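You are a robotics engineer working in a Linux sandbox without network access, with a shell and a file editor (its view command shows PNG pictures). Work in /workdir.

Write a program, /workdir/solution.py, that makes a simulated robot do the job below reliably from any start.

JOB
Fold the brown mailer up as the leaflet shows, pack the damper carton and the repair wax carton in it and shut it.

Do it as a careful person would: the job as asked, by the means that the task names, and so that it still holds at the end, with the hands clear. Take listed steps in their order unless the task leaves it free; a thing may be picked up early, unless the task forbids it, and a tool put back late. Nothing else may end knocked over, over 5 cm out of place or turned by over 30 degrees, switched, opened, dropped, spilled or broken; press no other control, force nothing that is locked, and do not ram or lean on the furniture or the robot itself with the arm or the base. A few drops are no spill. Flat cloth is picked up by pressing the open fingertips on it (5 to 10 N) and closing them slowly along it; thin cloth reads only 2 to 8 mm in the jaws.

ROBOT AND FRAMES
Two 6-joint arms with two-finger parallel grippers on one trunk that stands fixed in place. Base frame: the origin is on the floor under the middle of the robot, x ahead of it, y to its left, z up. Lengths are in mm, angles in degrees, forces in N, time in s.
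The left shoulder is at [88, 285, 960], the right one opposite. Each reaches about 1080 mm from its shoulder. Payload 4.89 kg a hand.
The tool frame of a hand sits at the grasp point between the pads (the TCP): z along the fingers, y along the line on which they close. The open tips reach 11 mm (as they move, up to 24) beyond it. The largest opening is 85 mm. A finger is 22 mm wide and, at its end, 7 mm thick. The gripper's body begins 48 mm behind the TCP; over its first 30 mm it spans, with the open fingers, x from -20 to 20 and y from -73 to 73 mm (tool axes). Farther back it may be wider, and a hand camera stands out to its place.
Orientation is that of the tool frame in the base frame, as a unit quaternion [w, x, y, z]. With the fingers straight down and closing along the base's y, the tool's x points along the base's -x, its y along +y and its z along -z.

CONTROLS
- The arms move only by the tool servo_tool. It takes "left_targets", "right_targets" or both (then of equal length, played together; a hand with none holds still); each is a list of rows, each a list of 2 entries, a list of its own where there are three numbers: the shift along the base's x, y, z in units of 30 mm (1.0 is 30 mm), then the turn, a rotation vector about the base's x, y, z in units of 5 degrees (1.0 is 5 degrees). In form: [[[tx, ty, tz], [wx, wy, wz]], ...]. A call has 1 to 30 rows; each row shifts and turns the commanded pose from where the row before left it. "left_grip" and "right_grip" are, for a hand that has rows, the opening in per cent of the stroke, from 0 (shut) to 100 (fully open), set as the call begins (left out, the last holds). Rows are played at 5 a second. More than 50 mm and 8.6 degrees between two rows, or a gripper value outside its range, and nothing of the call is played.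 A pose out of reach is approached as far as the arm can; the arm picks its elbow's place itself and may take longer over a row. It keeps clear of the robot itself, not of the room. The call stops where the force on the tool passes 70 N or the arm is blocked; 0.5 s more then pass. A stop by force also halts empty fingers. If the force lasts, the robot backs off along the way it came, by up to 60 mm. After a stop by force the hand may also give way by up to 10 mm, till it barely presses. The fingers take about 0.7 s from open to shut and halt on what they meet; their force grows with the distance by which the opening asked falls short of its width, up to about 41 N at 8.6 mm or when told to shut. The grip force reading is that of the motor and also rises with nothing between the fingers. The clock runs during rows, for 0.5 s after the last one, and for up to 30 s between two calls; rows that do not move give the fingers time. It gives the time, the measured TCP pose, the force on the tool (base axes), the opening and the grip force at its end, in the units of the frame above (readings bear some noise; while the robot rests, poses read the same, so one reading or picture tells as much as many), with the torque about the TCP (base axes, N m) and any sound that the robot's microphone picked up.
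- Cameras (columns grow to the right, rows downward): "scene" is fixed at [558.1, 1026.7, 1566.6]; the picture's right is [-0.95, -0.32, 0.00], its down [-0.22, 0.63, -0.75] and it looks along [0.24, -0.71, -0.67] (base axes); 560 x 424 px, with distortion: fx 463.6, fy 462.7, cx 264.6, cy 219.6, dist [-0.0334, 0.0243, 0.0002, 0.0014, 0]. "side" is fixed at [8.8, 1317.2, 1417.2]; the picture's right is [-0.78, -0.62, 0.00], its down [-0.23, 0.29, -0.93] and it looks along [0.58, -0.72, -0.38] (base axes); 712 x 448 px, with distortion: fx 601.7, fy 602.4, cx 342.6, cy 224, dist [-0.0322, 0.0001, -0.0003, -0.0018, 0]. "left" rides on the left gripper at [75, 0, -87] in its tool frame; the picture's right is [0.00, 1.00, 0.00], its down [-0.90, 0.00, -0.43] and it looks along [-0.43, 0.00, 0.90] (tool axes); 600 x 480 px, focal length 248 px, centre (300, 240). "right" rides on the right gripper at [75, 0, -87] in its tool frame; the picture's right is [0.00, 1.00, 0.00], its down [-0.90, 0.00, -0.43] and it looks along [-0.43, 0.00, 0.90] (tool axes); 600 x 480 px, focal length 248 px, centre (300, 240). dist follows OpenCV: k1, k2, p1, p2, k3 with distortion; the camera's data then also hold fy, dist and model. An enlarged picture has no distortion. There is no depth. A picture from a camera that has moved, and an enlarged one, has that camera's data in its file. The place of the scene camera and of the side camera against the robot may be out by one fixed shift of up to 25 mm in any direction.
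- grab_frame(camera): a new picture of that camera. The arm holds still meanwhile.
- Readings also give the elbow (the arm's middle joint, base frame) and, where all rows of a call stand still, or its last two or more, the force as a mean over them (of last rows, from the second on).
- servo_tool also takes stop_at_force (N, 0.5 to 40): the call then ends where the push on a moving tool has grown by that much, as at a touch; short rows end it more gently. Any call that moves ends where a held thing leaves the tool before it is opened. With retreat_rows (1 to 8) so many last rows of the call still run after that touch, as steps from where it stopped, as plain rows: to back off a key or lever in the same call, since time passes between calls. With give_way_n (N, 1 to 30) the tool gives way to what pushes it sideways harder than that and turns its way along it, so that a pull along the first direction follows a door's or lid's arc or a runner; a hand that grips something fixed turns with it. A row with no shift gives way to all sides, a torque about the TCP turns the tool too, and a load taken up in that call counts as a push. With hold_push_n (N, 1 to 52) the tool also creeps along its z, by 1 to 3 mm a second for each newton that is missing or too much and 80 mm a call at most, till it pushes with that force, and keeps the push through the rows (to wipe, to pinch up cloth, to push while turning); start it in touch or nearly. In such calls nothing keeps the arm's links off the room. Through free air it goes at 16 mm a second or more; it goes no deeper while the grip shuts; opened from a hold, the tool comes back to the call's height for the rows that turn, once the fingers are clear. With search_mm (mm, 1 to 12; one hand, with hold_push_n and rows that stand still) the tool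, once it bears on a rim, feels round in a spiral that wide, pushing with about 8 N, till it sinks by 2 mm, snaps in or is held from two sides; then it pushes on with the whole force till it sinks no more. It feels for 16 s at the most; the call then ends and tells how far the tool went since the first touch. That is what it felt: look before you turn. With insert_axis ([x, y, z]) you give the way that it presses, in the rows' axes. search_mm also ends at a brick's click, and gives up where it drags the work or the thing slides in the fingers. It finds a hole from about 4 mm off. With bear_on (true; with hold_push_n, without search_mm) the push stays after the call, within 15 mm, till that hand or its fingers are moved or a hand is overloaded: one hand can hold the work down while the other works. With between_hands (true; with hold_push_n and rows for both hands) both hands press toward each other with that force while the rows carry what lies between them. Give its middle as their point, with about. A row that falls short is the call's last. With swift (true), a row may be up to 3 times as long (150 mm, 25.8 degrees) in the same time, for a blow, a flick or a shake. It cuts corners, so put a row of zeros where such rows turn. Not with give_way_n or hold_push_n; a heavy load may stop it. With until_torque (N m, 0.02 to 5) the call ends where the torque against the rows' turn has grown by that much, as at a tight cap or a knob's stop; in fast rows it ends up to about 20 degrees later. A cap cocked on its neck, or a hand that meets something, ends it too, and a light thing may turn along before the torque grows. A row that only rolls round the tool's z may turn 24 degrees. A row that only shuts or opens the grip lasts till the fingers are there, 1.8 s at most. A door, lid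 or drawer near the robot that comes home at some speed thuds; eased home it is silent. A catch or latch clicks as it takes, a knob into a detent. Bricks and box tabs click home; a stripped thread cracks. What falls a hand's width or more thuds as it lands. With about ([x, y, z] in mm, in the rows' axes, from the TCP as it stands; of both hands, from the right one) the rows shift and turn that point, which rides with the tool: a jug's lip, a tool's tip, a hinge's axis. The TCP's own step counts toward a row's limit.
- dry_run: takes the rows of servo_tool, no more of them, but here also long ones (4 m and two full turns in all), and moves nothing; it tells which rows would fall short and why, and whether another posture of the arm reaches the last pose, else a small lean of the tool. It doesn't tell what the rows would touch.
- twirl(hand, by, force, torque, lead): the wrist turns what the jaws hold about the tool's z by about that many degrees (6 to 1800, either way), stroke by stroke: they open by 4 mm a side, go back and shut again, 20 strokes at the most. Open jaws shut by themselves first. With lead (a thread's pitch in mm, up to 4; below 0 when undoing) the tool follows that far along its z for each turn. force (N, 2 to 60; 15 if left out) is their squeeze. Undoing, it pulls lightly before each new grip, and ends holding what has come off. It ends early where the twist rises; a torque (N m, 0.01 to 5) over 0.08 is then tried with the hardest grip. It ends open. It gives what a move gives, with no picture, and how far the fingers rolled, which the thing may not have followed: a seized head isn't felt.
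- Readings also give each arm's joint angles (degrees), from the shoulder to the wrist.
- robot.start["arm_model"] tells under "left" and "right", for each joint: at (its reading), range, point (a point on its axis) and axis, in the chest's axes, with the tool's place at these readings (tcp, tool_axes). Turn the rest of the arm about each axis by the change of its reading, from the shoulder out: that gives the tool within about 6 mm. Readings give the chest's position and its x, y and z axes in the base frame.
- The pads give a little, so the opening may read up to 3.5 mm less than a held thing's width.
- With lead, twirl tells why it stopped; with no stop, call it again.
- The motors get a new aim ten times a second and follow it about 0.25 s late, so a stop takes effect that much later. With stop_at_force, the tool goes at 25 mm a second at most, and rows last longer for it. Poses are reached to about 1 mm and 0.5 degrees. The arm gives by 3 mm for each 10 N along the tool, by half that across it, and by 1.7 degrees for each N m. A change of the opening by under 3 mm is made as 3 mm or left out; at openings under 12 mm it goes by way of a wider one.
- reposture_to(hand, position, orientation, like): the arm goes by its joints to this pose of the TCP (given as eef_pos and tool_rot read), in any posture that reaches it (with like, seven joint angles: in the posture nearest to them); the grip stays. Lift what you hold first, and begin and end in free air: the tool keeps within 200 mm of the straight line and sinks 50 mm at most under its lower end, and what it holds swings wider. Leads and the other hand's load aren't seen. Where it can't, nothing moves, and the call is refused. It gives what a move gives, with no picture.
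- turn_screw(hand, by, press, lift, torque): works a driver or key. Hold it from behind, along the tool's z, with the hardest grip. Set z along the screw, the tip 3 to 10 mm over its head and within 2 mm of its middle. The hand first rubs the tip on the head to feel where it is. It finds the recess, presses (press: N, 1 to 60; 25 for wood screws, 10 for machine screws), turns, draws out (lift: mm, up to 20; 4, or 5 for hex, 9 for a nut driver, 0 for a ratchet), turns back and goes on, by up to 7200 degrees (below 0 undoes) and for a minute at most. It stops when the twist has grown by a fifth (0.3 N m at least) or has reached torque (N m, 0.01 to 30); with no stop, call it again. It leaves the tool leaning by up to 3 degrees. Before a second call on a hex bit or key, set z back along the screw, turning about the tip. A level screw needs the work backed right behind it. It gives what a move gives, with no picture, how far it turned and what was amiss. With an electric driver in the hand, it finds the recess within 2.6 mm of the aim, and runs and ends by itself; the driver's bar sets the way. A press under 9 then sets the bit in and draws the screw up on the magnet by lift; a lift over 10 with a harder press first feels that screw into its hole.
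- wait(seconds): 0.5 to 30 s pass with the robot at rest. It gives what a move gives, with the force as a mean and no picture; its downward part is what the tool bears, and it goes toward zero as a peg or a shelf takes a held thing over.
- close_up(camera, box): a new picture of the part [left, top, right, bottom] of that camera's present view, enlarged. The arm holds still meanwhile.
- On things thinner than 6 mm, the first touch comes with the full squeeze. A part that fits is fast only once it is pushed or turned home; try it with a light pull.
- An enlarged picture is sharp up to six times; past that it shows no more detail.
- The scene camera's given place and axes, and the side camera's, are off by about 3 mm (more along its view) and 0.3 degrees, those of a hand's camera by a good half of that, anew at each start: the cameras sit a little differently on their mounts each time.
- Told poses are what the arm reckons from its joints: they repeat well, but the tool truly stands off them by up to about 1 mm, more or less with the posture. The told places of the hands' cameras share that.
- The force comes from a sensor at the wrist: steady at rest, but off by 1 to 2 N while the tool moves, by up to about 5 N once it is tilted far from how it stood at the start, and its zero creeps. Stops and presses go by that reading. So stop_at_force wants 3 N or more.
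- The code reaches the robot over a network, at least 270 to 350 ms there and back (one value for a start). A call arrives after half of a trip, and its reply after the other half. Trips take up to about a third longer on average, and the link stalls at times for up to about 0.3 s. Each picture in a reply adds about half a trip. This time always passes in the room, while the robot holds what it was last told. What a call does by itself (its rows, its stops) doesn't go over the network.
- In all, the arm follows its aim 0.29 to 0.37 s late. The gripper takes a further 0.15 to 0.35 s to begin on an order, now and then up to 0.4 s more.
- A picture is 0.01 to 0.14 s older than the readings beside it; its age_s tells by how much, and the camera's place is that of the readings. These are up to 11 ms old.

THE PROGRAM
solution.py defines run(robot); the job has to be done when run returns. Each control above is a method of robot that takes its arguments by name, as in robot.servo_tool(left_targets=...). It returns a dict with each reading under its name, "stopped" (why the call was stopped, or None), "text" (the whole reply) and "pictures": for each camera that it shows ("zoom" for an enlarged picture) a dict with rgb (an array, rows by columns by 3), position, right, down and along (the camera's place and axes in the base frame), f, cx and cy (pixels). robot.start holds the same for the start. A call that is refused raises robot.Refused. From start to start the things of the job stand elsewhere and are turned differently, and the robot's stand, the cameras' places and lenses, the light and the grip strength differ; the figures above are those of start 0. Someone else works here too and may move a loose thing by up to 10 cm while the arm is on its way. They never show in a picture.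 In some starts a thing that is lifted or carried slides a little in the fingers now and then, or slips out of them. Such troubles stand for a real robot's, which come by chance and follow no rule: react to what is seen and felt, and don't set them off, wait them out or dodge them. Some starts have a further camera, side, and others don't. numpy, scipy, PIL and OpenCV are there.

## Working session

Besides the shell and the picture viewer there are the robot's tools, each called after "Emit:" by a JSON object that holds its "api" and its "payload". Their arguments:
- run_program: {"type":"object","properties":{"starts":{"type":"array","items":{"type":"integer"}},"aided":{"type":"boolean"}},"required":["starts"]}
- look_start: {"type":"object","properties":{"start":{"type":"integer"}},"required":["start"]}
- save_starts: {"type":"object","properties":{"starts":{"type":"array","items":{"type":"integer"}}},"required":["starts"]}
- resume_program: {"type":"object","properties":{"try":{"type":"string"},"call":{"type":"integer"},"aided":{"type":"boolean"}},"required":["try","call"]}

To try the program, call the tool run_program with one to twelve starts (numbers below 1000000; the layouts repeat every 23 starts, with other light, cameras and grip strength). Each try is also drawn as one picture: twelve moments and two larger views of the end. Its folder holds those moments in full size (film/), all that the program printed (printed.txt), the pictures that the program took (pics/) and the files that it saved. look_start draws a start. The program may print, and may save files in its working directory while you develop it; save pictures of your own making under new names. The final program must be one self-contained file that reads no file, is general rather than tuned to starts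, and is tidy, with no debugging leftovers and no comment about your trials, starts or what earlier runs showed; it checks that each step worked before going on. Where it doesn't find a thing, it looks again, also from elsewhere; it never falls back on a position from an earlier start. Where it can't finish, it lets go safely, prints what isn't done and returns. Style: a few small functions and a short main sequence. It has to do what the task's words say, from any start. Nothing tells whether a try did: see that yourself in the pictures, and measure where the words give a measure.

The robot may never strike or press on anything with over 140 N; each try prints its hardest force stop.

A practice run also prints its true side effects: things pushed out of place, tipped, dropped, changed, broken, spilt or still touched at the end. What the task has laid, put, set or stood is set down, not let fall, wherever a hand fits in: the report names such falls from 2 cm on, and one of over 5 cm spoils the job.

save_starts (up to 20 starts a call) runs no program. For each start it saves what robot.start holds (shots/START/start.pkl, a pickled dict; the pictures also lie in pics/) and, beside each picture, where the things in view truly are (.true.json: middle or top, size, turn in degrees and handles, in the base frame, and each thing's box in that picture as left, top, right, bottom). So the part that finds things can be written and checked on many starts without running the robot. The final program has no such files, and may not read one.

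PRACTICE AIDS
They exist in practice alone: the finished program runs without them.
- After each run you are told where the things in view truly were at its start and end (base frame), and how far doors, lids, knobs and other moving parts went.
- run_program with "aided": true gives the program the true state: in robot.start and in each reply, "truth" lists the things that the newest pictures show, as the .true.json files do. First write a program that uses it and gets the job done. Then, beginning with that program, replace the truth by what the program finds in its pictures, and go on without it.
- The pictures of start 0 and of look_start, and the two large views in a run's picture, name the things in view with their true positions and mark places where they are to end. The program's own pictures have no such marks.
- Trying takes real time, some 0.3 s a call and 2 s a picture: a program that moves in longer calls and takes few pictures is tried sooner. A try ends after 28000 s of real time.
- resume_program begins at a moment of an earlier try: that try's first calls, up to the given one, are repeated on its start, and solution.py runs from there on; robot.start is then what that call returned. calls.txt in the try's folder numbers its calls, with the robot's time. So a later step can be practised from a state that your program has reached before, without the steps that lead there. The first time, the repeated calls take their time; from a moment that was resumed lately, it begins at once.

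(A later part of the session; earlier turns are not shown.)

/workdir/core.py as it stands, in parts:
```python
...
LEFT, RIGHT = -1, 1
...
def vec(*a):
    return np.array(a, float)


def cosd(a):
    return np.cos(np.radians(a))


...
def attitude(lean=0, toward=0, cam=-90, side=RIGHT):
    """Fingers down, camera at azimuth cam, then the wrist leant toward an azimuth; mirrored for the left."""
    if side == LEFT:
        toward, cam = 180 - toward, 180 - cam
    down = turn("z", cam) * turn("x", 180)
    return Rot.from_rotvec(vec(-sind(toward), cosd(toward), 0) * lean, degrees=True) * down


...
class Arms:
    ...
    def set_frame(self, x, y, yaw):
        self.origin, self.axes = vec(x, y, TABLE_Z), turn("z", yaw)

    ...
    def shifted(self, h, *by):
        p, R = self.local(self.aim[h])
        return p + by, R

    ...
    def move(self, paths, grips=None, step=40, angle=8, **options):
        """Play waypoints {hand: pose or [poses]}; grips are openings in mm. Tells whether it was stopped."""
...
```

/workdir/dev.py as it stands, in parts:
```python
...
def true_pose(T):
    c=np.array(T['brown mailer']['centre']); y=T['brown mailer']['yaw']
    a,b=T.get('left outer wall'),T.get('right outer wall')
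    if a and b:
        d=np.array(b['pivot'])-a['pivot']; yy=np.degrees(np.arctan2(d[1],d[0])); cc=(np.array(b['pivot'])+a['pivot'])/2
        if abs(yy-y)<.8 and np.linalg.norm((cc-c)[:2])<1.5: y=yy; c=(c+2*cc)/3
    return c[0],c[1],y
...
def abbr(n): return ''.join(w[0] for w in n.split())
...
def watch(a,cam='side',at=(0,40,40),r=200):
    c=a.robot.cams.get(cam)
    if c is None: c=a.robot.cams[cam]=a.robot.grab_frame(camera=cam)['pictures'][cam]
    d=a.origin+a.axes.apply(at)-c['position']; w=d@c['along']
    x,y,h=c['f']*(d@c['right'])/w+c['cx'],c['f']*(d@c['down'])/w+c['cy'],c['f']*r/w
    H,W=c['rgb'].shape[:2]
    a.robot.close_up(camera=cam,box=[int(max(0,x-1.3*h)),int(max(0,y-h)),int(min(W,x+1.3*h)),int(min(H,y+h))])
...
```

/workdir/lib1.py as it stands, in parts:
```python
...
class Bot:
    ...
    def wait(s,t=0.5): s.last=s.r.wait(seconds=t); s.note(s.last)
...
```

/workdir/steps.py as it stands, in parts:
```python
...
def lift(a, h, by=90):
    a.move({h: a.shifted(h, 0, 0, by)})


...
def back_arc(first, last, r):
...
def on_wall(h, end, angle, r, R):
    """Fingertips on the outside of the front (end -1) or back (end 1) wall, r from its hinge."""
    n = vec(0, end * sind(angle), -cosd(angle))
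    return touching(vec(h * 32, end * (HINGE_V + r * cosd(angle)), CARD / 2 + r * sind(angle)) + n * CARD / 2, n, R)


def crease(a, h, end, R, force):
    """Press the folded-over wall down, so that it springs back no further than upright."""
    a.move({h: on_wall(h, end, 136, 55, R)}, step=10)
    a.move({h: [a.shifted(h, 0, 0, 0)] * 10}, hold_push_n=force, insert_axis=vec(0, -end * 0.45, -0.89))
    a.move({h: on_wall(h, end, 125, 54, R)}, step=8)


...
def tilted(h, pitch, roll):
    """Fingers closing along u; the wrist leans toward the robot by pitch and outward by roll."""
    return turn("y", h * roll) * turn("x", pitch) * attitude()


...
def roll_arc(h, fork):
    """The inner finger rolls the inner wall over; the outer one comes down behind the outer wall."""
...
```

```bash
cd /workdir; cat steps.py; cat dev.py; cat t.py; cat mk.sh tr.sh
```

```text
# Places below are in the mailer's frame: u to the right, v toward the lid, z up from the table.
CARD = 3.0
HINGE_V = 56.5
EDGE_V = -50.0


def feel_down(a, h, depth=25):
    """Lower the hand till it touches."""
    return a.move({h: a.shifted(h, 0, 0, -depth)}, stop_at_force=4)


def hold(a, h, spot, R, width, force=22, high=90):
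    """Pin the blank to the table with the fingertips at this spot."""
    p = touching(vec(*spot, CARD), UP, R)[0] + R.apply(UP) * tip_drop(width)
    a.move({h: [(p + UP * high, R), (p + UP * 7, R)]}, {h: width})
    feel_down(a, h)
    a.press(h, force)


def lift(a, h, by=90):
    a.move({h: a.shifted(h, 0, 0, by)})


def shift_blank(a, path):
    """Cage the blank between fingertips in two opposite corners of its outline and slide it along the path."""
    R = attitude()
    corner = lambda h, gap: vec(h * (142 + 7.3 + gap), -h * (57.5 + 11 + gap), 0)
    a.move({h: [(corner(h, 8) + UP * z, R) for z in (120, 8)] for h in NAME}, {h: 0 for h in NAME})
    for h in NAME:
        feel_down(a, h)
    level = {h: UP * (a.at(h)[2] - 1.3) for h in NAME}
    cage = lambda h, gap, place: a.local((vec(*place[:2], TABLE_Z) + turn("z", place[2]).apply(corner(h, gap) + level[h]),
                                          turn("z", place[2]) * R))
    a.move({h: [cage(h, 0.7, place) for place in path] for h in NAME}, step=9, angle=2.5)
    a.set_frame(*path[-1])
    a.move({h: [(corner(h, 4) + UP * z, R) for z in (2, 80)] for h in NAME}, step=25)


def steps(first, last, by=9):
    return np.linspace(first, last, int(abs(last - first) // by) + 2)


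def back_arc(first, last, r):
    def pose(t):
        away = np.interp(t, [40, 80], [-3, 18])
        n = vec(0, sind(t), -cosd(t))
        spot = vec(-58, HINGE_V + r * cosd(t), CARD / 2 + r * sind(t))
        return touching(spot + n * CARD / 2, n, attitude(50, away, away - 90, LEFT))
    return [pose(t) for t in steps(first, last)]


def on_wall(h, end, angle, r, R):
    """Fingertips on the outside of the front (end -1) or back (end 1) wall, r from its hinge."""
    n = vec(0, end * sind(angle), -cosd(angle))
    return touching(vec(h * 32, end * (HINGE_V + r * cosd(angle)), CARD / 2 + r * sind(angle)) + n * CARD / 2, n, R)


def crease(a, h, end, R, force):
    """Press the folded-over wall down, so that it springs back no further than upright."""
    a.move({h: on_wall(h, end, 136, 55, R)}, step=10)
    a.move({h: [a.shifted(h, 0, 0, 0)] * 10}, hold_push_n=force, insert_axis=vec(0, -end * 0.45, -0.89))
    a.move({h: on_wall(h, end, 125, 54, R)}, step=8)


def fold_back_wall(a):
    """Tip the blank on the table's edge, slip a finger under the lid and swing the back wall over."""
    R = back_arc(0, 0, 0)[0][1]
    rock = attitude(20, -90)
    spot = vec(20, EDGE_V - 28, CARD + 4) + rock.apply(UP) * tip_drop(85)
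    a.move({LEFT: [(vec(-115, 255, z), R) for z in (100, 10)], RIGHT: [(spot + UP * z, rock) for z in (70, 5)]},
           {LEFT: 0, RIGHT: 85})
    a.move({RIGHT: (spot - UP * 13, rock)}, step=4)
    a.move({LEFT: (vec(-60, 246, 10), R)}, step=20)
    a.move({RIGHT: (spot + UP * 25, rock)}, step=8)
    hold(a, RIGHT, (20, -18), attitude(62, -90), 65, force=28, high=30)
    a.move({LEFT: back_arc(12, 100, 188) + back_arc(100, 134, 108)}, step=25)
    crease(a, LEFT, 1, attitude(25, 30, -60, LEFT), 40)
    a.move({LEFT: back_arc(125, 60, 70)}, step=12)
    a.move({LEFT: a.shifted(LEFT, -140, 30, 50)})
    a.move({RIGHT: a.shifted(RIGHT, 0, -30, 60)})


def front_arc(first, last):
    return [on_wall(RIGHT, -1, t, 48, attitude(55, -90)) for t in steps(first, last)]


def fold_front_wall(a):
    """Lift the front wall where it overhangs the table and swing it over."""
    R = front_arc(40, 40)[0][1]
    pin = attitude(20, -30, -90, LEFT)
    a.move({LEFT: [(vec(-220, -10, 150), pin), (vec(-90, 0, 110), pin)], RIGHT: (vec(60, -150, 70), R)}, {LEFT: 0, RIGHT: 0})
    hold(a, LEFT, (-62, 16), pin, 0, force=32)
    a.move({RIGHT: [(vec(32, -150, 20), R), (vec(32, -140, -26), R), (vec(32, -104, -26), R)]}, step=25)
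    a.move({RIGHT: front_arc(40, 134)}, step=10)
    crease(a, RIGHT, -1, attitude(35, -80), 16)
    a.move({RIGHT: front_arc(125, 55) + [(vec(32, -130, 100), R)]}, step=12)
    a.move({LEFT: a.shifted(LEFT, -20, -20, 110), RIGHT: (vec(200, -60, 130), attitude())})


def pinch_front_wall(a, h):
    """Take the front wall between the pads, which stands it upright and squares the mailer to the hand."""
    R = turn("x", 2) * attitude(25, 0, 0, h)
    spot = vec(h * 32, -HINGE_V - 1, 28)
    a.move({h: [(spot + [h * 70, -25, 110], R), (spot + [h * 15, -12, 55], R), (spot + [0, -12, 0], R)]}, {h: 55})
    a.move({h: [(spot + [0, -5, 0], R)] * 3}, {h: 20})
    a.move({h: [(spot, R)] * 4}, {h: 0})


def let_go(a, h):
    a.move({h: [a.shifted(h, 0, 0, 0)] * 3}, {h: 40})
    a.move({h: [a.shifted(h, h * 22, -5, 50), a.shifted(h, h * 110, -10, 110)]})


def carry(a, h, place):
    """Slide the mailer, held by this hand, to another place on the table."""
    pose = a.local(a.aim[h])
    a.set_frame(*place)
    a.move({h: pose}, step=12, angle=3)


def ear_arc(h, end, first, last):
    """Fingertip poses round the hinge of an ear; end is -1 at the front wall and 1 at the back wall."""
    def pose(t):
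        wall = 80 + 9 * cosd(t) if end > 0 else 88
        rise, inward = vec(0, end * cosd(wall), sind(wall)), vec(0, -end * sind(wall), cosd(wall))
        along, n = vec(h * cosd(t), 0, 0) + inward * sind(t), vec(h * sind(t), 0, 0) - inward * cosd(t)
        if end < 0:
            R = attitude(np.interp(t, [20, 110], [20, 10]), np.interp(t, [20, 110], [-70, 0]), -90, h)
        else:
            R = attitude(np.interp(t, [70, 130], [55, 25]), np.interp(t, [0, 70, 130], [5, -25, -60]), -90, h)
        return touching(vec(h * 90, end * HINGE_V, CARD / 2) + rise * 20 + along * 38 + n * CARD / 2, n, R)
    return [pose(t) for t in steps(first, last)]


def fold_ear(a, h, end):
    p, R = ear_arc(h, end, 0, 0)[0]
    p = p + [0, end * 38, 0]
    way = [(vec(h * 215, -20, 110), R), (p + [h * 85, 0, 70], R), (p + [h * 30, 0, 20], R)] if end > 0 else [(p + UP * 75, R)]
    a.move({h: way + [(p, R)]}, {h: 0})
    a.move({h: ear_arc(h, end, 0, 164) + ear_arc(h, end, 164, 65)}, step=10)
    a.move({h: a.shifted(h, h * 25, -10, 70)})


def right_back_wall(a, h):
    """Push the back wall upright again, while the other hand holds the front wall."""
    R = attitude(50, 25, -65, h)
    way = [(vec(h * 215, -20, 110), R), (vec(h * 215, 115, 90), R), (vec(h * 130, 115, 48), R),
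           touching(vec(h * 75, 95, 48), vec(0, 1, 0), R)]
    a.move({h: way}, {h: 0})
    a.move({h: touching(vec(h * 75, 56, 48), vec(0, 1, 0), R)}, step=6)
    a.move({h: way[::-1]}, step=25)


def tilted(h, pitch, roll):
    """Fingers closing along u; the wrist leans toward the robot by pitch and outward by roll."""
    return turn("y", h * roll) * turn("x", pitch) * attitude()


def raise_arc(h):
    """From under the front edge of the outer wall, up till it stands."""
    poses = []
    for t in steps(36, 90):
        n = vec(h * sind(t), 0, -cosd(t))
        spot = vec(h * (93 + 52 * cosd(t)), np.interp(t, [36, 55], [-46, -36]), CARD / 2 + 52 * sind(t))
        poses.append(touching(spot + n * (CARD / 2 + 5), n, tilted(h, 55, np.interp(t, [20, 80], [0, 25]))))
    return poses + [touching(vec(h * 96, v, 106), vec(h, 0, 0), tilted(h, pitch, 30)) for v, pitch in ((-30, 45), (-5, 12))]


def raise_side(a, h):
    """The holding hand tips the mailer, so that a finger gets under the side wall and lifts it."""
    p, R = level = a.local(a.aim[-h])
    pivot, tip = vec(-h * 94, 0, 0), turn("y", -h * 8.5)
    under = tilted(h, 55, 0)
    a.move({h: [(vec(h * 170, -105, 100), under), (vec(h * 152, -85, 12), under)]}, {h: 0})
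    a.move({-h: (pivot + tip.apply(p - pivot), tip * R)}, angle=2)
    a.move({h: (vec(h * 152, -46, 12), under)}, step=15)
    arc = raise_arc(h)
    a.move({h: arc[0], -h: level}, angle=1.5)
    a.move({h: arc[1:]}, step=12)


def roll_arc(h, fork):
    """The inner finger rolls the inner wall over; the outer one comes down behind the outer wall."""
    def pose(u, z, roll):
        R = tilted(h, 12, roll)
        return vec(h * u, -5, z) + turn("y", h * roll).apply([h * fork / 2, 0, 0]) + R.apply(UP) * tip_drop(fork), R
    inner_pad = [(84, 105, 30), (72, 96, 30), (68, 84, 30), (96 - fork * cosd(30), 72, 30), (95.5 - fork * cosd(20), 55, 20),
                 (95.5 - fork * cosd(8), 38, 8), (95.5 - fork, 24, 0)]
    return [pose(*p) for p in inner_pad]


def roll_side(a, h):
    a.move({h: [a.shifted(h, 0, 0, 0)] + roll_arc(h, 36)}, {h: 36}, step=8)
    for w in (28, 20, 14, 0):
        a.move({h: [(vec(h * np.interp(w, [10, 36], [89.8, 77.5]), -5, 22), tilted(h, 12, 0))] * 3}, {h: w}, step=4)
    a.move({h: [a.shifted(h, 0, 0, 0)] * 3}, {h: 40})
    lift(a, h, 62)
    R = attitude(10, -90)
    a.move({h: [(vec(h * 88, 0, 78), R)] * 3}, {h: 0})
    a.move({h: [(vec(h * 88, 0, 62), R)] * 2}, step=3)
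    a.move({h: a.shifted(h, h * 40, -30, 80)})

# ---- development only
import pickle, sys
class Spy:
    def __init__(s,robot):
        s.r=robot; s.start=robot.start; s.Refused=robot.Refused; s.T={}; s.log=[]; s.n=0; s.tag=''; s.a=None; s.out=open('trace.txt','w'); s.prev={}; s.cur=[]; s.note(robot.start)
    def note(s,r):
        s.cur=[]
        for t in r.get('truth') or []: s.T[t['name'].replace('brown mailer ','')]=t; s.cur.append(t['name'].replace('brown mailer ',''))
        if 'left_eef_pos' in r: s.rd=r; s.log.append((s.n,s.tag,{k:v for k,v in r.items() if k.startswith(('left_','right_','time'))},dict(s.T)))
    def __getattr__(s,n):
        def f(**k):
            fr=sys._getframe(1)
            while 'self' in fr.f_locals and fr.f_back: fr=fr.f_back
            s.tag=fr.f_code.co_name
            r=getattr(s.r,n)(**k); s.n+=1; s.note(r); msg=''
            if n in('servo_tool','reposture_to'):
                x=[l for l in r['text'].split('\n') if not l.startswith(('time','left_','right_','chest','left joints','right joints')) and l.strip()]
                msg=' | '.join(x)
                msg=re.sub(r'stops so far: [^|]*\|? ?','',msg)
                if 'as much as was asked' in msg or ('hold_push_n' in k and not r['stopped'] and 'sound' not in msg and 'short' not in msg): msg=''
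                if r.get('heard') and 'heard' not in msg: msg='heard: '+r['heard']+' '+msg
            s.line(n,k,msg)
            return r
        return f
    def line(s,n,k,msg):
        a=s.a; f=lambda v:','.join('%.0f'%x for x in v).replace('-0','0'); t='%d %s'%(s.n,s.tag[:12])
        if a is not None and n in('servo_tool','reposture_to','wait'):
            keep=a.last; a.last=s.rd
            for h in NAME:
                F=a.force(h)
                if NAME[h]+'_targets' in k or np.linalg.norm(F)>2.5: t+=' %s(%s)'%(NAME[h][0].upper(),f(a.at(h)))+('w%.0f'%a.width(h) if a.width(h)>1 else '')+('F'+f(F) if np.linalg.norm(F)>1.8 else '')
            a.last=keep
        m=s.T.get('brown mailer'); now={abbr(n):round(x['now']) for n,x in s.T.items() if 'now' in x}
        if m and a is not None: now['M']=f(a.axes.inv().apply(np.array(m['centre'])-a.origin))+'y%.0ft%.0f'%((m['yaw']-a.axes.as_euler('zyx',degrees=True)[0]+180)%360-180,m.get('tilt',0))
        for c in('damper carton','repair wax carton'):
            if c in s.T and a is not None and s.T[c]['centre']!=s.prev.get(c): s.prev[c]=s.T[c]['centre']; t+=' %s:%s y%.0f t%s'%(c[:3],f(a.axes.inv().apply(np.array(s.T[c]['centre'])-a.origin)),s.T[c]['yaw']-a.axes.as_euler('zyx',degrees=True)[0],s.T[c].get('tilt',0))
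        t+=' '+' '.join('%s=%s'%kv for kv in now.items() if s.prev.get(kv[0],0)!=kv[1]); s.prev.update(now)
        s.out.write(t+(' !'+msg[:150] if msg else '')+'\n'); s.out.flush()
    def save(s): pickle.dump(s.log,open('log.pkl','wb'))
def true_pose(T):
    c=np.array(T['brown mailer']['centre']); y=T['brown mailer']['yaw']
    a,b=T.get('left outer wall'),T.get('right outer wall')
    if a and b:
        d=np.array(b['pivot'])-a['pivot']; yy=np.degrees(np.arctan2(d[1],d[0])); cc=(np.array(b['pivot'])+a['pivot'])/2
        if abs(yy-y)<.8 and np.linalg.norm((cc-c)[:2])<1.5: y=yy; c=(c+2*cc)/3
    return c[0],c[1],y
FAR={(752,47),(759,68),(787,192),(732,288),(729,207),(769,134),(780,240),(750,272),(776,98)}
def true_edge(T):
    c=T['brown mailer']['centre']; return 625 if any(abs(c[0]-x)+abs(c[1]-y)<4 for x,y in FAR) else 575
def abbr(n): return ''.join(w[0] for w in n.split())
CAMS={}
def watch(a,cam='side',at=(0,40,40),r=200):
    c=a.robot.cams.get(cam)
    if c is None: c=a.robot.cams[cam]=a.robot.grab_frame(camera=cam)['pictures'][cam]
    d=a.origin+a.axes.apply(at)-c['position']; w=d@c['along']
    x,y,h=c['f']*(d@c['right'])/w+c['cx'],c['f']*(d@c['down'])/w+c['cy'],c['f']*r/w
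    H,W=c['rgb'].shape[:2]
    a.robot.close_up(camera=cam,box=[int(max(0,x-1.3*h)),int(max(0,y-h)),int(min(W,x+1.3*h)),int(min(H,y+h))])
def run(robot):
    r=Spy(robot); r.cams=dict(robot.start.get('pictures') or {}); a=r.a=Arms(r)
    try: main(a,r)
    finally: r.save()
def main(a,r):
    p=true_pose(r.T); edge=true_edge(r.T); y=np.clip(p[1],150,260)
    a.set_frame(*p)
    shift_blank(a,[p,(edge-EDGE_V,y,-90)])
    def fix(set=True):
        watch(a,'scene',(0,0,30),170)
        if set: a.set_frame(*true_pose(r.T))
        print(a.robot.n,{abbr(k):round(v['now']) for k,v in r.T.items() if 'now' in v and abs(v['now'])>2})
    fix(); fold_back_wall(a)
    fix(); fold_front_wall(a)
    fix(); pinch_front_wall(a,LEFT); carry(a,LEFT,(edge+90,y,-90))
    fold_ear(a,RIGHT,1); fold_ear(a,RIGHT,-1); fix(0)
    pinch_front_wall(a,RIGHT); let_go(a,LEFT)
    fold_ear(a,LEFT,1); fold_ear(a,LEFT,-1); fix(0)
    right_back_wall(a,LEFT); raise_side(a,LEFT); roll_side(a,LEFT); fix(0)
    pinch_front_wall(a,LEFT); let_go(a,RIGHT)
    raise_side(a,RIGHT); roll_side(a,RIGHT); fix(0)
    let_go(a,LEFT); fix()
cat core.py steps.py dev.py ${1:-t.py} > solution.py
d=$(ls -d runs/* | tail -1); [ -n "$3" ] && d=$(ls -d runs/$3*); echo $d
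sed -n "${1:-1},${2:-999}p" $d/trace.txt | sed 's/stopped in row [0-9]* (\([a-z]*\) hand): the held thing left the tool.*/LEFT-TOOL/' | awk '{o=""; for(i=1;i<=NF;i++){k=substr($i,1,2); if(k=="L("||k=="R("){split($i,p,"F"); gsub(/[0-9]\)/,")",p[1]); q=$i; sub(/\).*/,"",q); n=split(substr(q,3),c,","); d=0; for(j=1;j<=3;j++){d+=(c[j]-P[k,j])^2; P[k,j]=c[j]}; if(d<6 && $2!="feel_down" && $2!="hold" && $i~/,[23][0-9]$/) continue}; o=o" "$i}; print substr(o,2)}'
```

```bash
cd /workdir; ./tr.sh 1 200 033 | cut -c1-220
```

```text
runs/033_start9
1 shift_blank L(-157,76,8) R(157,-77,9) dam:344,107,21 y174 t0 rep:336,28,20 y174 t0 M=0,0,1y0t0
2 feel_down L(-157,76,0)
3 feel_down R(157,-77,0)
4 shift_blank L(-151,-14,0)F-1,2,2 R(150,-154,-1) rfe=1 M=-1,-80,2y1t0
5 shift_blank L(-153,72,80) R(153,-73,81) M=-1,4,2y1t0
6 watch
7 fold_back_wa L(-115,255,11) R(19,-74,0)w85 M=0,0,2y-0t0
8 fold_back_wa R(20,-74,-17)w85F0,0,2 fw=-3 M=0,-3,16y-0t16
9 fold_back_wa L(-60,246,10) bw=-1 M=0,-4,16y-0t16
10 fold_back_wa R(20,-74,21)w85 fw=-1 bw=0 M=2,-2,8y-1t7
11 hold R(20,-13,15)w65 M=3,-2,7y-2t6
12 feel_down R(20,-12,11)w65 bw=3 l=3 M=4,-2,4y-2t2
13 hold R(20,-12,9)w66F1,-1,28 bw=6 l=4 M=4,-2,1y-3t0
14 fold_back_wa L(-58,-11,86)F0,0,2 bw=132 tf=1 l=6
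15 crease L(-32,23,45)F-1,1,3 lbe=-3 bw=136 rbe=-3 l=2
16 crease L(-32,10,22)F1,7,31 lbe=-72 bw=161 rbe=-77 l=-28
17 crease L(-33,29,47) lbe=-36 bw=131 rbe=-38 l=-7
18 fold_back_wa L(-58,103,55) bw=86 l=-8
19 fold_back_wa L(-199,133,105)
20 fold_back_wa R(19,-42,55)w65 M=4,-3,1y-3t0 !LEFT-TOOL
21 fold_back_wa R(20,-40,63)w65
22 watch
23 fold_front_w L(-90,-1,110) R(60,-150,70) M=0,0,1y-0t0
24 hold L(-62,16,14)
25 feel_down L(-62,16,6)
26 hold L(-62,16,4)F0,-6,32
27 fold_front_w R(32,-104,-26)
28 fold_front_w R(32,-26,42)F0,-4,3 fw=128
29 crease R(32,-19,44)F0,-2,2 fw=134 rfe=0
30 crease R(32,-13,34)F2,-4,10 lfe=-22 fw=145 rfe=-22
31 crease R(33,-31,45)F0,-2,0 lfe=-7 fw=125 rfe=-7
32 fold_front_w R(31,-129,99) fw=80
33 fold_front_w L(-82,-4,101) R(199,-59,130) bw=85 M=-1,-1,1y-0t0
34 watch
35 pinch_front_ L(-32,-70,28)w55 M=0,0,1y0t0
36 pinch_front_ L(-32,-63,28)w19
37 pinch_front_ L(-32,-58,29)w3 fw=88 bw=84 M=0,-1,2y0t0
38 carry L(-32,-58,29)w3 bw=82
39 fold_ear R(128,108,20) bw=81
40 fold_ear R(82,24,29) bw=80 rbe=114 M=-1,-1,2y0t0
41 fold_ear R(115,30,24) lbe=-33 rbe=85 M=0,-1,2y0t0
42 fold_ear R(141,19,94)
43 fold_ear R(127,-107,20) lbe=-32
44 fold_ear R(85,-17,22) rfe=116 bw=79
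45 fold_ear R(117,-27,22) rfe=81 lbe=-31
46 fold_ear R(142,-37,92)
47 watch
48 pinch_front_ R(32,-69,28)w55
49 pinch_front_ R(31,-63,28)w19
50 pinch_front_ R(32,-58,28)w3
51 let_go L(-32,-58,29)w40
52 let_go L(-142,-68,138)w40 M=-1,-1,2y0t0
53 fold_ear L(-128,107,21) lbe=-30 M=0,-1,2y0t0
54 fold_ear L(-83,23,31) lbe=111 bw=70
55 fold_ear L(-115,28,25) lbe=81
56 fold_ear L(-141,18,95) M=0,0,2y0t0
57 fold_ear L(-127,-108,21)
58 fold_ear L(-85,-19,23) lfe=117 bw=71 M=0,-1,2y0t0
59 fold_ear L(-117,-28,23) lfe=81 M=0,0,2y0t0
60 fold_ear L(-141,-39,93) M=0,-1,2y0t0
61 watch M=-1,-1,2y0t0
62 right_back_w L(-75,105,49) bw=77 l=-9 M=0,0,2y0t0
63 right_back_w L(-75,66,49) bw=92 M=-1,-1,2y0t0
64 right_back_w L(-215,-21,110) bw=85 M=0,-1,2y0t0
65 raise_side L(-152,-86,12)F-2,-1,-1 bw=84 M=0,0,2y0t0
66 raise_side R(37,-57,37)w3 row=8 rwt=1 M=1,0,15y0t8
67 raise_side L(-152,-47,12) M=2,0,15y0t8
68 raise_side L(-145,-47,18)F-1,-2,-4 R(32,-57,29)w3F1,0,4 fw=87 low=37 row=1 M=0,0,3y0t1
69 raise_side L(-103,-6,106) lfe=89 fw=88 low=86 lwt=4 liw=3 lbe=89 bw=81 M=1,-1,2y0t0
70 roll_side L(-77,-6,23)w36 lfe=90 low=90 lwt=63 liw=86 lbe=90 bw=82 M=0,-1,2y0t0
71 roll_side L(-81,-6,23)w27F-2,0,2 R(33,-58,28)w3F2,-2,0 lwt=62 liw=96 lbe=89
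72 roll_side L(-85,-6,21)w19 low=89 liw=106
73 roll_side L(-87,-6,22)w14F-2,1,0 R(33,-57,28)w3F2,-1,1 low=90 liw=112 lbe=90
74 roll_side L(-90,-6,22)w9F-2,0,0 liw=118
75 roll_side L(-90,-6,22)w40 lfe=89 low=89 lwt=54 liw=105 lbe=89
76 lift L(-89,-6,84)w40 lfe=85 low=51 lwt=34 liw=66 lbe=82
77 roll_side L(-90,-1,82)w13F-7,-2,7 R(33,-57,28)w3F4,0,1 lfe=84 low=47 lwt=44 liw=55 lbe=81 M=1,0,2y0t0
78 roll_side L(-88,0,70)F0,0,3 lfe=82 low=35 lwt=42 liw=80 lbe=80 M=0,-1,2y0t0 !LEFT-TOOL
79 roll_side L(-88,0,62)F-1,-1,5 lfe=81 low=29 lwt=41 liw=84 lbe=78 M=1,-1,2y0t0
80 roll_side L(-128,-30,140) lfe=82 low=38 lwt=30 liw=61 M=0,-1,2y0t0
81 watch lfe=83 low=39
82 pinch_front_ L(-31,-69,26)w55 low=40 bw=81 M=1,-1,2y0t0
83 pinch_front_ L(-32,-63,27)w20 M=0,-1,2y0t0
84 pinch_front_ L(-32,-58,27)w3F-2,-1,0 row=0 M=1,0,2y0t0
85 let_go R(33,-57,28)w40
86 let_go R(142,-68,137)w40
87 raise_side R(153,-85,12) bw=80
88 raise_side L(-36,-58,36)w3 M=0,0,15y0t9
89 raise_side R(153,-46,12)
90 raise_side L(-32,-57,28)w3F-1,2,4 R(146,-46,18)F0,-3,-3 lfe=82 fw=87 row=37 M=0,1,3y1t1
91 raise_side L(-32,-58,27)w3F-1,-1,2 R(103,-5,105)F1,-1,1 lfe=83 fw=88 rfe=89 row=87 rwt=4 rbe=89 riw=3 M=0,0,2y0t0
92 roll_side R(78,-4,23)w36 bw=81 row=89 rwt=70 rbe=91 riw=78 M=0,0,1y0t0
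93 roll_side L(-33,-58,27)w3F-2,-1,2 R(82,-4,22)w27F1,1,2 rfe=90 row=90 riw=90
94 roll_side L(-33,-58,27)w3F-3,-1,2 R(85,-5,22)w19 rwt=69 rbe=90 riw=98 M=0,-1,1y0t0
95 roll_side R(88,-5,22)w14 riw=105 M=0,0,2y0t0
96 roll_side L(-33,-58,27)w3F-3,-1,2 R(90,-4,21)w9 bw=82 riw=111
97 roll_side R(90,-5,22)w40 rfe=89 row=89 rwt=61 rbe=89 riw=98
98 lift R(90,-5,84)w40 rfe=85 row=51 rwt=39 rbe=85 riw=61
99 roll_side L(-34,-58,27)w3F-4,1,1 R(91,0,81)w14F7,-2,8 rfe=84 row=47 rwt=55 riw=43 M=-1,0,2y0t0
100 roll_side R(87,1,70)F0,0,3 rfe=82 row=34 rwt=52 rbe=87 riw=72 M=-1,-1,2y0t0 !LEFT-TOOL
101 roll_side R(88,0,61)F0,0,3 rfe=81 row=29 rwt=49 rbe=85 riw=76
102 roll_side R(128,-30,140) rfe=82 row=38 rwt=35 riw=56
103 watch
104 let_go L(-33,-58,27)w40 lfe=81 fw=81 rfe=81 row=40 M=-1,-1,1y0t0
105 let_go L(-143,-68,137)w40
106 watch
```

```bash
cd /workdir; ./tr.sh 1 200 024 | cut -c1-220; ./tr.sh 1 200 027 | cut -c1-220; cat show.py; cat chk.py
```

```text
runs/024_start9
1 pinch_front_ L(-23,-67,28)w50 dam:387,169,21 y169 t0 rep:373,91,20 y169 t0 rbe=86 rfe=91 lfe=90 fw=92 l=1 lbe=88 bw=86 M=0,0,2y0t0
2 pinch_front_ L(-23,-63,29)w19
3 pinch_front_ L(-22,-57,29)w3 fw=90 M=-1,0,2y0t0
4 carry L(-22,-57,29)w3 l=0 bw=85 M=0,-1,2y0t0
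5 fold_side R(146,-100,-26) bw=84
6 fold_side R(104,-5,106) rwt=4 riw=3 row=86 rbe=89 low=1
7 fold_side R(100,-4,96)w36F2,-1,2 rwt=11 riw=10 row=90 rbe=90 M=-1,0,2y0t0
8 fold_side L(-22,-57,29)w3F-1,-2,2 R(88,-5,87)w36F2,0,3 rwt=27 riw=14 M=-1,-1,2y0t0
9 fold_side R(83,-5,76)w36F1,-2,4 rwt=45 riw=13
10 fold_side R(79,-5,64)w36F0,0,4 rwt=68 riw=12 M=0,-1,2y0t0
11 fold_side R(79,-4,51)w36F1,-1,5 rwt=89 riw=20 M=-1,-1,2y0t0
12 fold_side R(78,-5,36)w36F-1,-1,3 rwt=92 riw=44 M=0,0,2y0t0
13 fold_side R(77,-5,24)w36F-1,-1,1 rwt=94 riw=53 bw=85 M=0,-1,2y0t0
14 watch
15 watch
runs/027_start9
1 main R(81,-4,22)w28F-2,-1,0 dam:371,209,21 y174 t0 rep:363,130,20 y174 t0 riw=62 rwt=95 row=89 rfe=91 fw=90 lfe=90 bw=85 lbe=88 low=1 M=0,-1,2y0t0
2 main L(-22,-57,29)w3F2,0,0 R(85,-4,23)w23F-3,0,1 riw=71 rwt=92 rfe=90
3 main R(88,-5,24)w16F-3,0,3 riw=96 rwt=75
4 main R(90,-5,24)w9F-1,-1,4 riw=110 rwt=70 row=90
5 main R(90,-5,24)w9F0,-2,8
6 main R(90,-5,24)w9F0,-2,11
7 main R(90,-5,24)w9F2,-3,16
8 main R(90,-5,24)w40 riw=104 rwt=75
9 lift R(90,-4,86)w40
10 main riw=103 rwt=76
11 main R(88,-1,80)
12 main R(88,-1,69) riw=102 rwt=77
13 main R(88,0,68)F0,-1,4 riw=99 rwt=80 bw=86 !SND heard: click, click heard: click, click
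14 main R(87,0,68)F0,-1,8 bw=88
15 main R(87,0,68)F0,-2,11
16 main R(88,-1,80)
17 main
18 lift R(88,0,150) tf=1
19 main L(-22,-57,29)w40 M=0,-1,1y0t0
20 main L(-72,-67,139)w40
21 watch rbe=90
22 watch
"""show.py run [calls...] [-v az,el ...] : draw logged states"""
import sys,glob; from viz import *
A=sys.argv[1:]; run=glob.glob('runs/%03d_*%s'%(int(A[0].split(':')[0]),A[0].split(':')[1] if ':' in A[0] else ''))[0]; L=pickle.load(open(run+'/log.pkl','rb'))
views=[tuple(map(float,v[1:].split(','))) for v in A[1:] if v[0]=='v'] or [(-60,25)]
span=([float(v[1:]) for v in A[1:] if v[0]=='s']+[520])[0]; ctr=([list(map(float,v[1:].split(','))) for v in A[1:] if v[0]=='c']+[[0,20,90]])[0]
ns=[int(v) for v in A[1:] if v[0].isdigit()] or [l[0] for l in L if l[1]]
ims=[]
for n in ns:
    _,tag,r,T=[l for l in L if l[0]<=n][-1]; m=T['brown mailer']; o=np.array(m['centre'])-[0,0,1]; M=Rot.from_euler('z',m['yaw'],degrees=True).as_matrix()
    if m.get('tilt',0)>1.5 and 'front wall' in T and 'left outer wall' in T:
        u=-np.array(T['front wall']['axis']); v=np.array(T['left outer wall']['axis']); B=Rot.align_vectors([u,v],[[1,0,0],[0,1,0]])[0].as_matrix()
    else: B=M
    loc=lambda G:{k:(v-[o[0],o[1],740])@M for k,v in G.items()}
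    box=loc(place(mailer({k:t['now'] for k,t in T.items() if 'now' in t}),o,B)); H={}
    for h in('left','right'):
        q=r[h+'_tool_rot']; H[h]=loc({**place(gripper(max(0,r[h+'_width'])),np.array(r[h+'_eef_pos']),Rot.from_quat(q[1:]+q[:1]).as_matrix()),**{k:v for k,v in arm(h,np.array(r[h+'_joint angles'])[J]).items() if k[0]=='w' or span>700}})
    C={k:loc(place({0:np.array([[x,y,z] for x in(-.5,.5) for y in(-.5,.5) for z in(-.5,.5)])*t['size']},np.array(t['centre']),Rot.from_euler('z',t['yaw'],degrees=True).as_matrix()))[0] for k,t in T.items() if 'carton' in k or 'board' in k}
    if '-n' in A: print(n,tag,'LR',near(H['left'],H['right'],25)[:2],'L',near(H['left'],box,1.5)[:4],'R',near(H['right'],box,1.5)[:4])
    for az,el in views: ims.append(label(draw([(box,BROWN),(H['left'],LC),(H['right'],RC),(C,(90,90,220))],az,el,np.array(ctr),span,(400,340)),f'{n} {tag}'))
sheet(ims,4 if len(ims)>3 else len(ims))
from viz import *
from core import *
def G(pose,w=0):
    p,R=pose; M=R.as_matrix(); return place(gripper(w),p-M@[0,0,TIP],M)
def TAB(edge=-85): return {'table':np.array([[u,v,z] for u in(-600,600) for v in(edge,600) for z in(0,-30)],float)}
def A(h,pose,xy=(660,250),yaw=-90,q=None):
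    Z=turn('z',yaw); o=vec(*xy,740); p,R=pose; n=NAME[h]; M=(Z*R).as_matrix(); t=o+Z.apply(p)-M@[0,0,TIP]
    q=q0(n) if q is None else q; t0,M0,_,_=fk(n,q); d=Rot.from_matrix(M@M0.T).as_rotvec()
    for k in np.linspace(.1,1,10): q,e=ik(n,t0+(t-t0)*k,Rot.from_rotvec(d*k).as_matrix()@M0,q)
    return {k:(v-o)@Z.as_matrix() for k,v in arm(n,q).items()},q,e
def ang(**k):
    names=['front wall','back wall','lid','tuck flap']+[f'{s} {p}' for s in('left','right') for p in('front ear','back ear','outer wall','wall top','inner wall','lid wing')]
    ab={''.join(w[0] for w in n.split()):n for n in names}; return {ab[a]:v for a,v in k.items()}
def short(L,n=3): return ' '.join('%s/%s:%.0f'%(a,''.join(w[0] for w in b.split()) if ' ' in b else b,d) for d,a,b in L[:n])
exec(open('/workdir/steps.py').read())
```

```bash
cd /workdir
python3 - <<'E'
import re
s=open('steps.py').read()
s=s.replace('''    inner_pad = [(84, 105, 30), (72, 96, 30), (68, 84, 30), (96 - fork * cosd(30), 72, 30), (95.5 - fork * cosd(20), 55, 20),
                 (95.5 - fork * cosd(8), 38, 8), (95.5 - fork, 24, 0)]''','''    inner_pad = [(86, 105, 30), (80, 94, 30), (78, 80, 30), (96 - fork * cosd(30), 66, 30), (95.5 - fork * cosd(20), 55, 20),
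                 (95.5 - fork * cosd(8), 38, 8), (95.5 - fork, 24, 0)]''')
open('steps.py','w').write(s)
E
cat > t.py <<'E'
def main(a,r):
    a.set_frame(*true_pose(r.T)); h=LEFT
    for p in roll_arc(h,24): a.move({h:p},{h:24},step=8)
    for w in (18, 13, 0):
        a.move({h: [(vec(h * np.interp(w, [10, 36], [89.8, 77.5]), -5, 22), tilted(h, 12, 0))] * 3}, {h: w}, step=4)
    a.move({h: [a.shifted(h, 0, 0, 0)] * 3}, {h: 30})
    lift(a, h, 62)
    R = attitude(10, -90)
    a.move({h: [(vec(h * 88, 0, 78), R)] * 3}, {h: 0})
    a.move({h: [(vec(h * 88, 0, 62), R)] * 2}, step=3)
    a.move({h: a.shifted(h, h * 40, -30, 80)})
E
./mk.sh
```

```text
(no output)
```

Emit:
{"api": "resume_program", "payload": {"try": "runs/033_start9", "call": 69, "aided": true}}

```text
start 9: the program ran to its end; ended at 216 s after 16 calls; force stops 0; side effects: sm mailer front is still touched; picture: runs/034_start9/film.png
truly, at the start (base frame, mm): brown mailer middle [709.0, 235.0, 741.0], turned -90.0 degrees; damper carton middle [816.0, -109.0, 761.0], turned 84.0 degrees; brown mailer inside top [713.0, 235.0, 743.0], turned -90.0 degrees; repair wax carton middle [737.0, -101.0, 760.0], turned 84.0 degrees; brown mailer left front ear middle [622.0, 350.0, 741.0], turned to -0.0 degrees (shut 90.0, open 0.0); brown mailer front wall middle [621.0, 235.0, 741.0], turned to 0.0 degrees (shut 90.0, open 0.0); brown mailer left outer wall middle [708.0, 360.0, 741.0], turned to -0.0 degrees (shut 90.0, open 0.0); brown mailer left wall top middle [708.0, 395.0, 741.0], turned to 0.0 degrees (shut 90.0, open 0.0); brown mailer left inner wall middle [708.0, 429.0, 741.0], turned to 0.0 degrees (shut 90.0, open 0.0); brown mailer right front ear middle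 [622.0, 120.0, 741.0], turned to -0.0 degrees (shut 90.0, open 0.0); brown mailer left back ear middle [795.0, 350.0, 741.0], turned to 0.0 degrees (shut 90.0, open 0.0); brown mailer back wall middle [797.0, 235.0, 741.0], turned to -0.0 degrees (shut 90.0, open 0.0); brown mailer right outer wall middle [709.0, 110.0, 741.0], turned to -0.0 degrees (shut 90.0, open 0.0); brown mailer right wall top middle [709.0, 75.0, 741.0], turned to 0.0 degrees (shut 90.0, open 0.0); brown mailer right back ear middle [796.0, 120.0, 741.0], turned to 0.0 degrees (shut 90.0, open 0.0); brown mailer right inner wall middle [709.0, 41.0, 741.0], turned to 0.0 degrees (shut 90.0, open 0.0)
truly, at the end (base frame, mm): brown mailer middle [664.0, 235.0, 742.0], turned -90.0 degrees; damper carton middle [816.0, -109.0, 761.0], turned 84.0 degrees; brown mailer inside top [668.0, 235.0, 743.0], turned -90.0 degrees; repair wax carton middle [737.0, -101.0, 760.0], turned 84.0 degrees; brown mailer front wall middle [607.0, 235.0, 773.0], turned to 87.8 degrees (shut 90.0, open 0.0); brown mailer right front ear middle [632.0, 141.0, 773.0], turned to 81.0 degrees (shut 90.0, open 0.0); brown mailer left inner wall middle [664.0, 354.0, 808.0], turned to 60.7 degrees (shut 90.0, open 0.0); brown mailer right back ear middle [700.0, 143.0, 775.0], turned to 84.8 degrees (shut 90.0, open 0.0); brown mailer right outer wall middle [665.0, 110.0, 742.0], turned to 0.6 degrees (shut 90.0, open 0.0); brown mailer left wall top middle [664.0, 377.0, 786.0], turned to 40.2 degrees (shut 90.0, open 0.0); brown mailer left lid wing middle [744.0, 341.0, 857.0], turned to 0.5 degrees (shut 90.0, open 0.0); brown mailer back wall middle [725.0, 235.0, 773.0], turned to 82.5 degrees (shut 90.0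, open 0.0); brown mailer left front ear middle [631.0, 328.0, 773.0], turned to 82.9 degrees (shut 90.0, open 0.0); brown mailer right wall top middle [665.0, 75.0, 742.0], turned to 0.7 degrees (shut 90.0, open 0.0); brown mailer left outer wall middle [664.0, 353.0, 762.0], turned to 40.0 degrees (shut 90.0, open 0.0); brown mailer left back ear middle [700.0, 329.0, 775.0], turned to 81.3 degrees (shut 90.0, open 0.0)
truly, parts that move: brown mailer left front ear turns from 90 (shut) to 0 (open) degrees: -0 at the start, -21.5 to 117 on the way, 82.9 at the end; brown mailer front wall turns from 90 (shut) to 0 (open) degrees: 0 at the start, -3.1 to 144.6 on the way, 87.8 at the end; brown mailer left outer wall turns from 90 (shut) to 0 (open) degrees: -0 at the start, -0 to 90.4 on the way, 40 at the end; brown mailer left wall top turns from 90 (shut) to 0 (open) degrees: 0 at the start, 0 to 72.7 on the way, 40.2 at the end; brown mailer left inner wall turns from 90 (shut) to 0 (open) degrees: 0 at the start, 0 to 110.7 on the way, 60.7 at the end; brown mailer right front ear turns from 90 (shut) to 0 (open) degrees: -0 at the start, -21.5 to 116.3 on the way, 81 at the end; brown mailer left back ear turns from 90 (shut) to 0 (open) degrees: 0 at the start, -71.9 to 110.7 on the way, 81.3 at the end; brown mailer back wall turns from 90 (shut) to 0 (open) degrees: -0 at the start, -0.6 to 160.9 on the way, 82.5 at the end
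```

```bash
cd /workdir; ./tr.sh
```

```text
runs/034_start9
1 main L(-97,-5,99)w24F-3,0,0 R(32,-57,28)w3F3,-1,1 dam:344,150,21 y174 t0 rep:336,71,20 y174 t0 liw=8 fw=88 rfe=81 lwt=10 low=90 lfe=90 lbe=90 rbe=85 row=1 bw=81 rwt=1 M=0,0,2y-0t0
2 main L(-91,-4,89)w24F-3,1,3 R(31,-57,27)w3F4,-2,2 liw=13 lwt=21 l=-9 M=-1,0,2y-0t0
3 main L(-88,-5,75)w24F-1,0,4 liw=12 lwt=44
4 main L(-85,-5,62)w24F0,1,7 liw=31 lwt=64
5 main L(-84,-5,52)w24F-1,1,5 liw=61 lwt=69 bw=82
6 main L(-84,-5,37)w24F1,0,2 liw=82 lwt=72
7 main L(-83,-5,24)w24F-1,1,2 liw=88 lwt=73 bw=83
8 main L(-87,-5,22)w17F-2,0,2 R(31,-57,28)w3F3,-1,1 liw=98
9 main L(-89,-5,22)w13F-2,0,2 R(31,-57,28)w3F3,-1,0 liw=106 lwt=70 M=0,0,2y-0t0
10 main L(-91,-5,22)w9F-3,0,2 R(31,-57,28)w3F3,-1,0 liw=111 lwt=69 M=-1,0,2y-0t0
11 main L(-90,-5,21)w30 liw=100 lwt=65 low=89 lfe=89 lbe=89 M=-2,0,2y-0t0
12 lift L(-90,-5,84)w30 liw=61 lwt=40 low=52 lfe=85 lbe=82 bw=82 M=-1,0,2y-0t0
13 main L(-90,-1,80)w11F-6,-2,6 R(32,-57,28)w3F3,1,1 liw=50 lwt=52 low=45 lfe=84 lbe=81 M=0,1,2y-0t0
14 main L(-88,1,70)F0,-3,18 liw=75 lwt=48 low=37 lfe=82 lbe=83
15 main L(-127,-30,140) liw=61 lwt=40 low=39 lfe=83 lbe=81 bw=83 M=-1,0,2y-0t0 !LEFT-TOOL
16 main L(-128,-31,142) low=40 bw=82
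```

```bash
cd /workdir; for r in 020 021 022 023; do ./tr.sh 1 200 $r | grep -E "bw=|fw=|runs" | cut -c1-170 | head -40; done
```

```text
runs/020_start9
4 fold_ears L(-140,98,26)F-29,7,10 R(171,6,-7)w86F12,-5,30 lbe=-6 rwt=-1 riw=1 bw=52 M=4,-1,2y-0t0
5 fold_ears L(-55,50,28)F-2,0,1 R(169,7,-10)w88F7,-3,30 low=1 lbe=143 rwt=0 riw=0 bw=59 M=16,5,1y-2t0
8 fold_ears L(-127,-94,19) fw=61 M=16,5,2y-1t0
9 fold_ears L(-55,-49,28)F-1,1,1 lfe=167 fw=54
10 fold_ears L(-115,-33,27) lfe=88 fw=56
18 main L(-57,63,109) bw=92 l=2 M=0,1,2y-0t0
19 main L(-56,137,74) low=0 bw=66 l=1
22 pinch_front_ L(-21,-67,27)w50 bw=62 M=5,14,1y-2t0
23 pinch_front_ L(-21,-61,28)w20F0,1,3 bw=61 fw=61 M=5,15,1y-2t0
24 pinch_front_ L(-21,-57,28)w3F0,0,3 lfe=87 rbe=84 bw=60 fw=90 M=1,-1,1y-0t0
25 main L(-22,-75,28)w3F0,2,3 bw=59 M=2,-19,2y-0t0
26 main R(146,-100,-26) bw=58 M=2,-1,2y-0t0
27 main L(-22,-57,28)w3F-1,0,3 R(104,-5,105) rfe=89 low=1 rwt=4 row=87 rbe=88 riw=3 bw=57
32 main L(-22,-57,28)w3F-2,0,2 R(78,-4,51)w37F3,-1,7 rfe=92 rwt=27 rbe=92 riw=88 bw=58
37 main bw=59
runs/021_start9
1 main L(-58,-14,84) R(164,13,-8)w86F3,-7,32 dam:364,195,21 y175 t0 rep:357,116,20 y175 t0 tf=1 l=6 bw=131 fw=-1 M=-1,-4,2y1t0
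2 main L(-30,22,43)F0,1,3 rbe=-1 l=2 lbe=-1 bw=135
3 main L(-30,16,39)F0,7,11 rbe=-7 lbe=-7 bw=141 M=-2,-5,2y2t0
4 main L(-30,33,51) rbe=-1 lbe=-1 bw=121
5 main L(-30,12,35)F1,10,18 rbe=-11 lbe=-11 bw=143 M=-2,-9,1y3t0
6 main L(-30,32,51) rbe=-4 lbe=-4 bw=118 M=-2,-9,2y3t0
7 main L(-30,11,31)F2,12,25 rbe=-17 lbe=-17 bw=146 M=-3,-11,1y4t0
8 main L(-30,32,51) rbe=-8 lbe=-8 bw=115 M=-3,-11,2y4t0
9 main L(-30,12,26)F4,16,33 rbe=-23 l=1 lbe=-23 bw=148 M=-3,-13,1y5t0
10 main L(-30,32,51) rbe=-12 lbe=-12 bw=113 M=-3,-13,2y5t0
11 main L(-58,102,55) bw=86
22 main R(35,-24,40)F0,-3,4 fw=133
23 main R(34,-20,40)F-1,-4,2 rfe=-3 fw=136 lfe=-3 M=0,1,1y0t0
24 main R(34,-13,33)F1,-9,8 rfe=-21 fw=145 lfe=-21
25 main R(34,-10,30)F2,-11,14 rfe=-32 fw=148 lfe=-32
26 main R(34,-7,25)F1,-8,14 rfe=-62 fw=157 lfe=-62
27 main R(35,-6,23)F2,-9,21 rfe=-76 fw=161 lfe=-76
28 main R(35,-26,45)F0,-2,0 rfe=-37 fw=128 lfe=-37
29 main R(35,-101,22) fw=91
30 main L(-86,-2,100) R(35,-141,103) bw=85 M=-2,-1,1y0t0
runs/022_start9
1 hold L(-168,5,1)w85 dam:385,177,21 y170 t0 rep:372,98,20 y170 t0 lfe=-37 l=1 lbe=-12 fw=91 tf=1 bw=85 rfe=-37 M=0,0,1y0t0
5 fold_ears L(-170,6,-7)w86F-4,-4,33 R(57,43,29)F2,-2,1 lbe=-9 bw=61 liw=1 rlw=102 rbe=151 M=-3,4,4y2t1
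6 fold_ears R(116,28,25)F1,-1,1 bw=70 liw=0 rlw=52 rbe=79 M=-3,4,2y2t0
9 fold_ears R(56,-42,28) fw=71 bw=71 rfe=172 M=-3,3,2y1t0
10 fold_ears R(117,-29,26) fw=72 rfe=91
19 fold_ears L(-56,43,27)F-3,-1,1 llw=101 lbe=154 bw=60 row=2 M=2,3,5y-1t2
20 fold_ears L(-115,29,24) llw=51 lbe=81 bw=69 row=0 M=2,3,2y-1t0
22 fold_ears L(-127,-111,20) fw=73
23 fold_ears L(-56,-42,27)F-2,2,0 lfe=172 fw=74
runs/023_start9
1 hold L(-168,5,1)w85 dam:385,177,21 y170 t0 rep:372,98,20 y170 t0 lfe=-37 l=1 lbe=-12 fw=91 tf=1 bw=85 rfe=-37 M=0,0,1y0t0
5 fold_ears R(56,45,26)F1,-2,1 bw=72 rbe=165
9 fold_ears R(57,-42,27) fw=76 rfe=172 M=0,2,2y1t0
18 fold_ears L(-115,29,24) lbe=88 bw=71
21 fold_ears L(-56,-42,26) lfe=170 fw=80
22 fold_ears L(-116,-29,24) lfe=90 fw=79
28 main L(-74,106,47) bw=72 M=0,0,2y0t0
29 main L(-75,71,47) bw=88
30 main L(-75,86,48) bw=87
31 main L(-75,69,47) bw=90
32 main L(-75,86,47) bw=87
33 main L(-75,68,47) bw=92
34 main L(-74,86,47) bw=87
35 main L(-75,66,47)F1,3,1 bw=92
36 main L(-75,86,47) bw=87 M=0,-1,2y0t0
41 main L(-35,-69,47) fw=89
43 main L(-35,-68,47) fw=91
45 main L(-35,-66,47)F-1,-3,-1 fw=92
47 main L(-35,-65,47)F0,-3,-1 bw=86 M=0,1,2y0t0
```

```bash
cd /workdir; cat > t.py <<'E'
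def main(a,r):
    a.set_frame(625,235,-90); h=LEFT; R=attitude(25, 30, -60, LEFT)
    def rest(tag):
        a.move({LEFT: back_arc(125, 60, 70)}, step=12); a.robot.wait(seconds=3)
        watch(a,'scene',(0,0,30),170)
        print(tag,{abbr(k):round(v['now'],1) for k,v in r.T.items() if 'now' in v and abs(v['now'])>2})
        a.move({LEFT: back_arc(60, 100, 70)+back_arc(100,134,100)}, step=12)
    crease(a,h,1,R,20); rest('20N once')
    for i in range(4): crease(a,h,1,R,20)
    rest('20N x4')
    a.move({h: on_wall(h, 1, 136, 55, R)}, step=10)
    a.move({h: [a.shifted(h, 0, 0, 0)] * 10}, hold_push_n=20, insert_axis=vec(0, -0.45, -0.89),bear_on=True)
    a.robot.wait(seconds=25)
    a.move({h: on_wall(h, 1, 125, 54, R)}, step=8)
    rest('20N 25s')
    crease(a,h,1,R,30); rest('30N')
    crease(a,h,1,R,50); rest('50N')
E
./mk.sh
```

```text
(no output)
```

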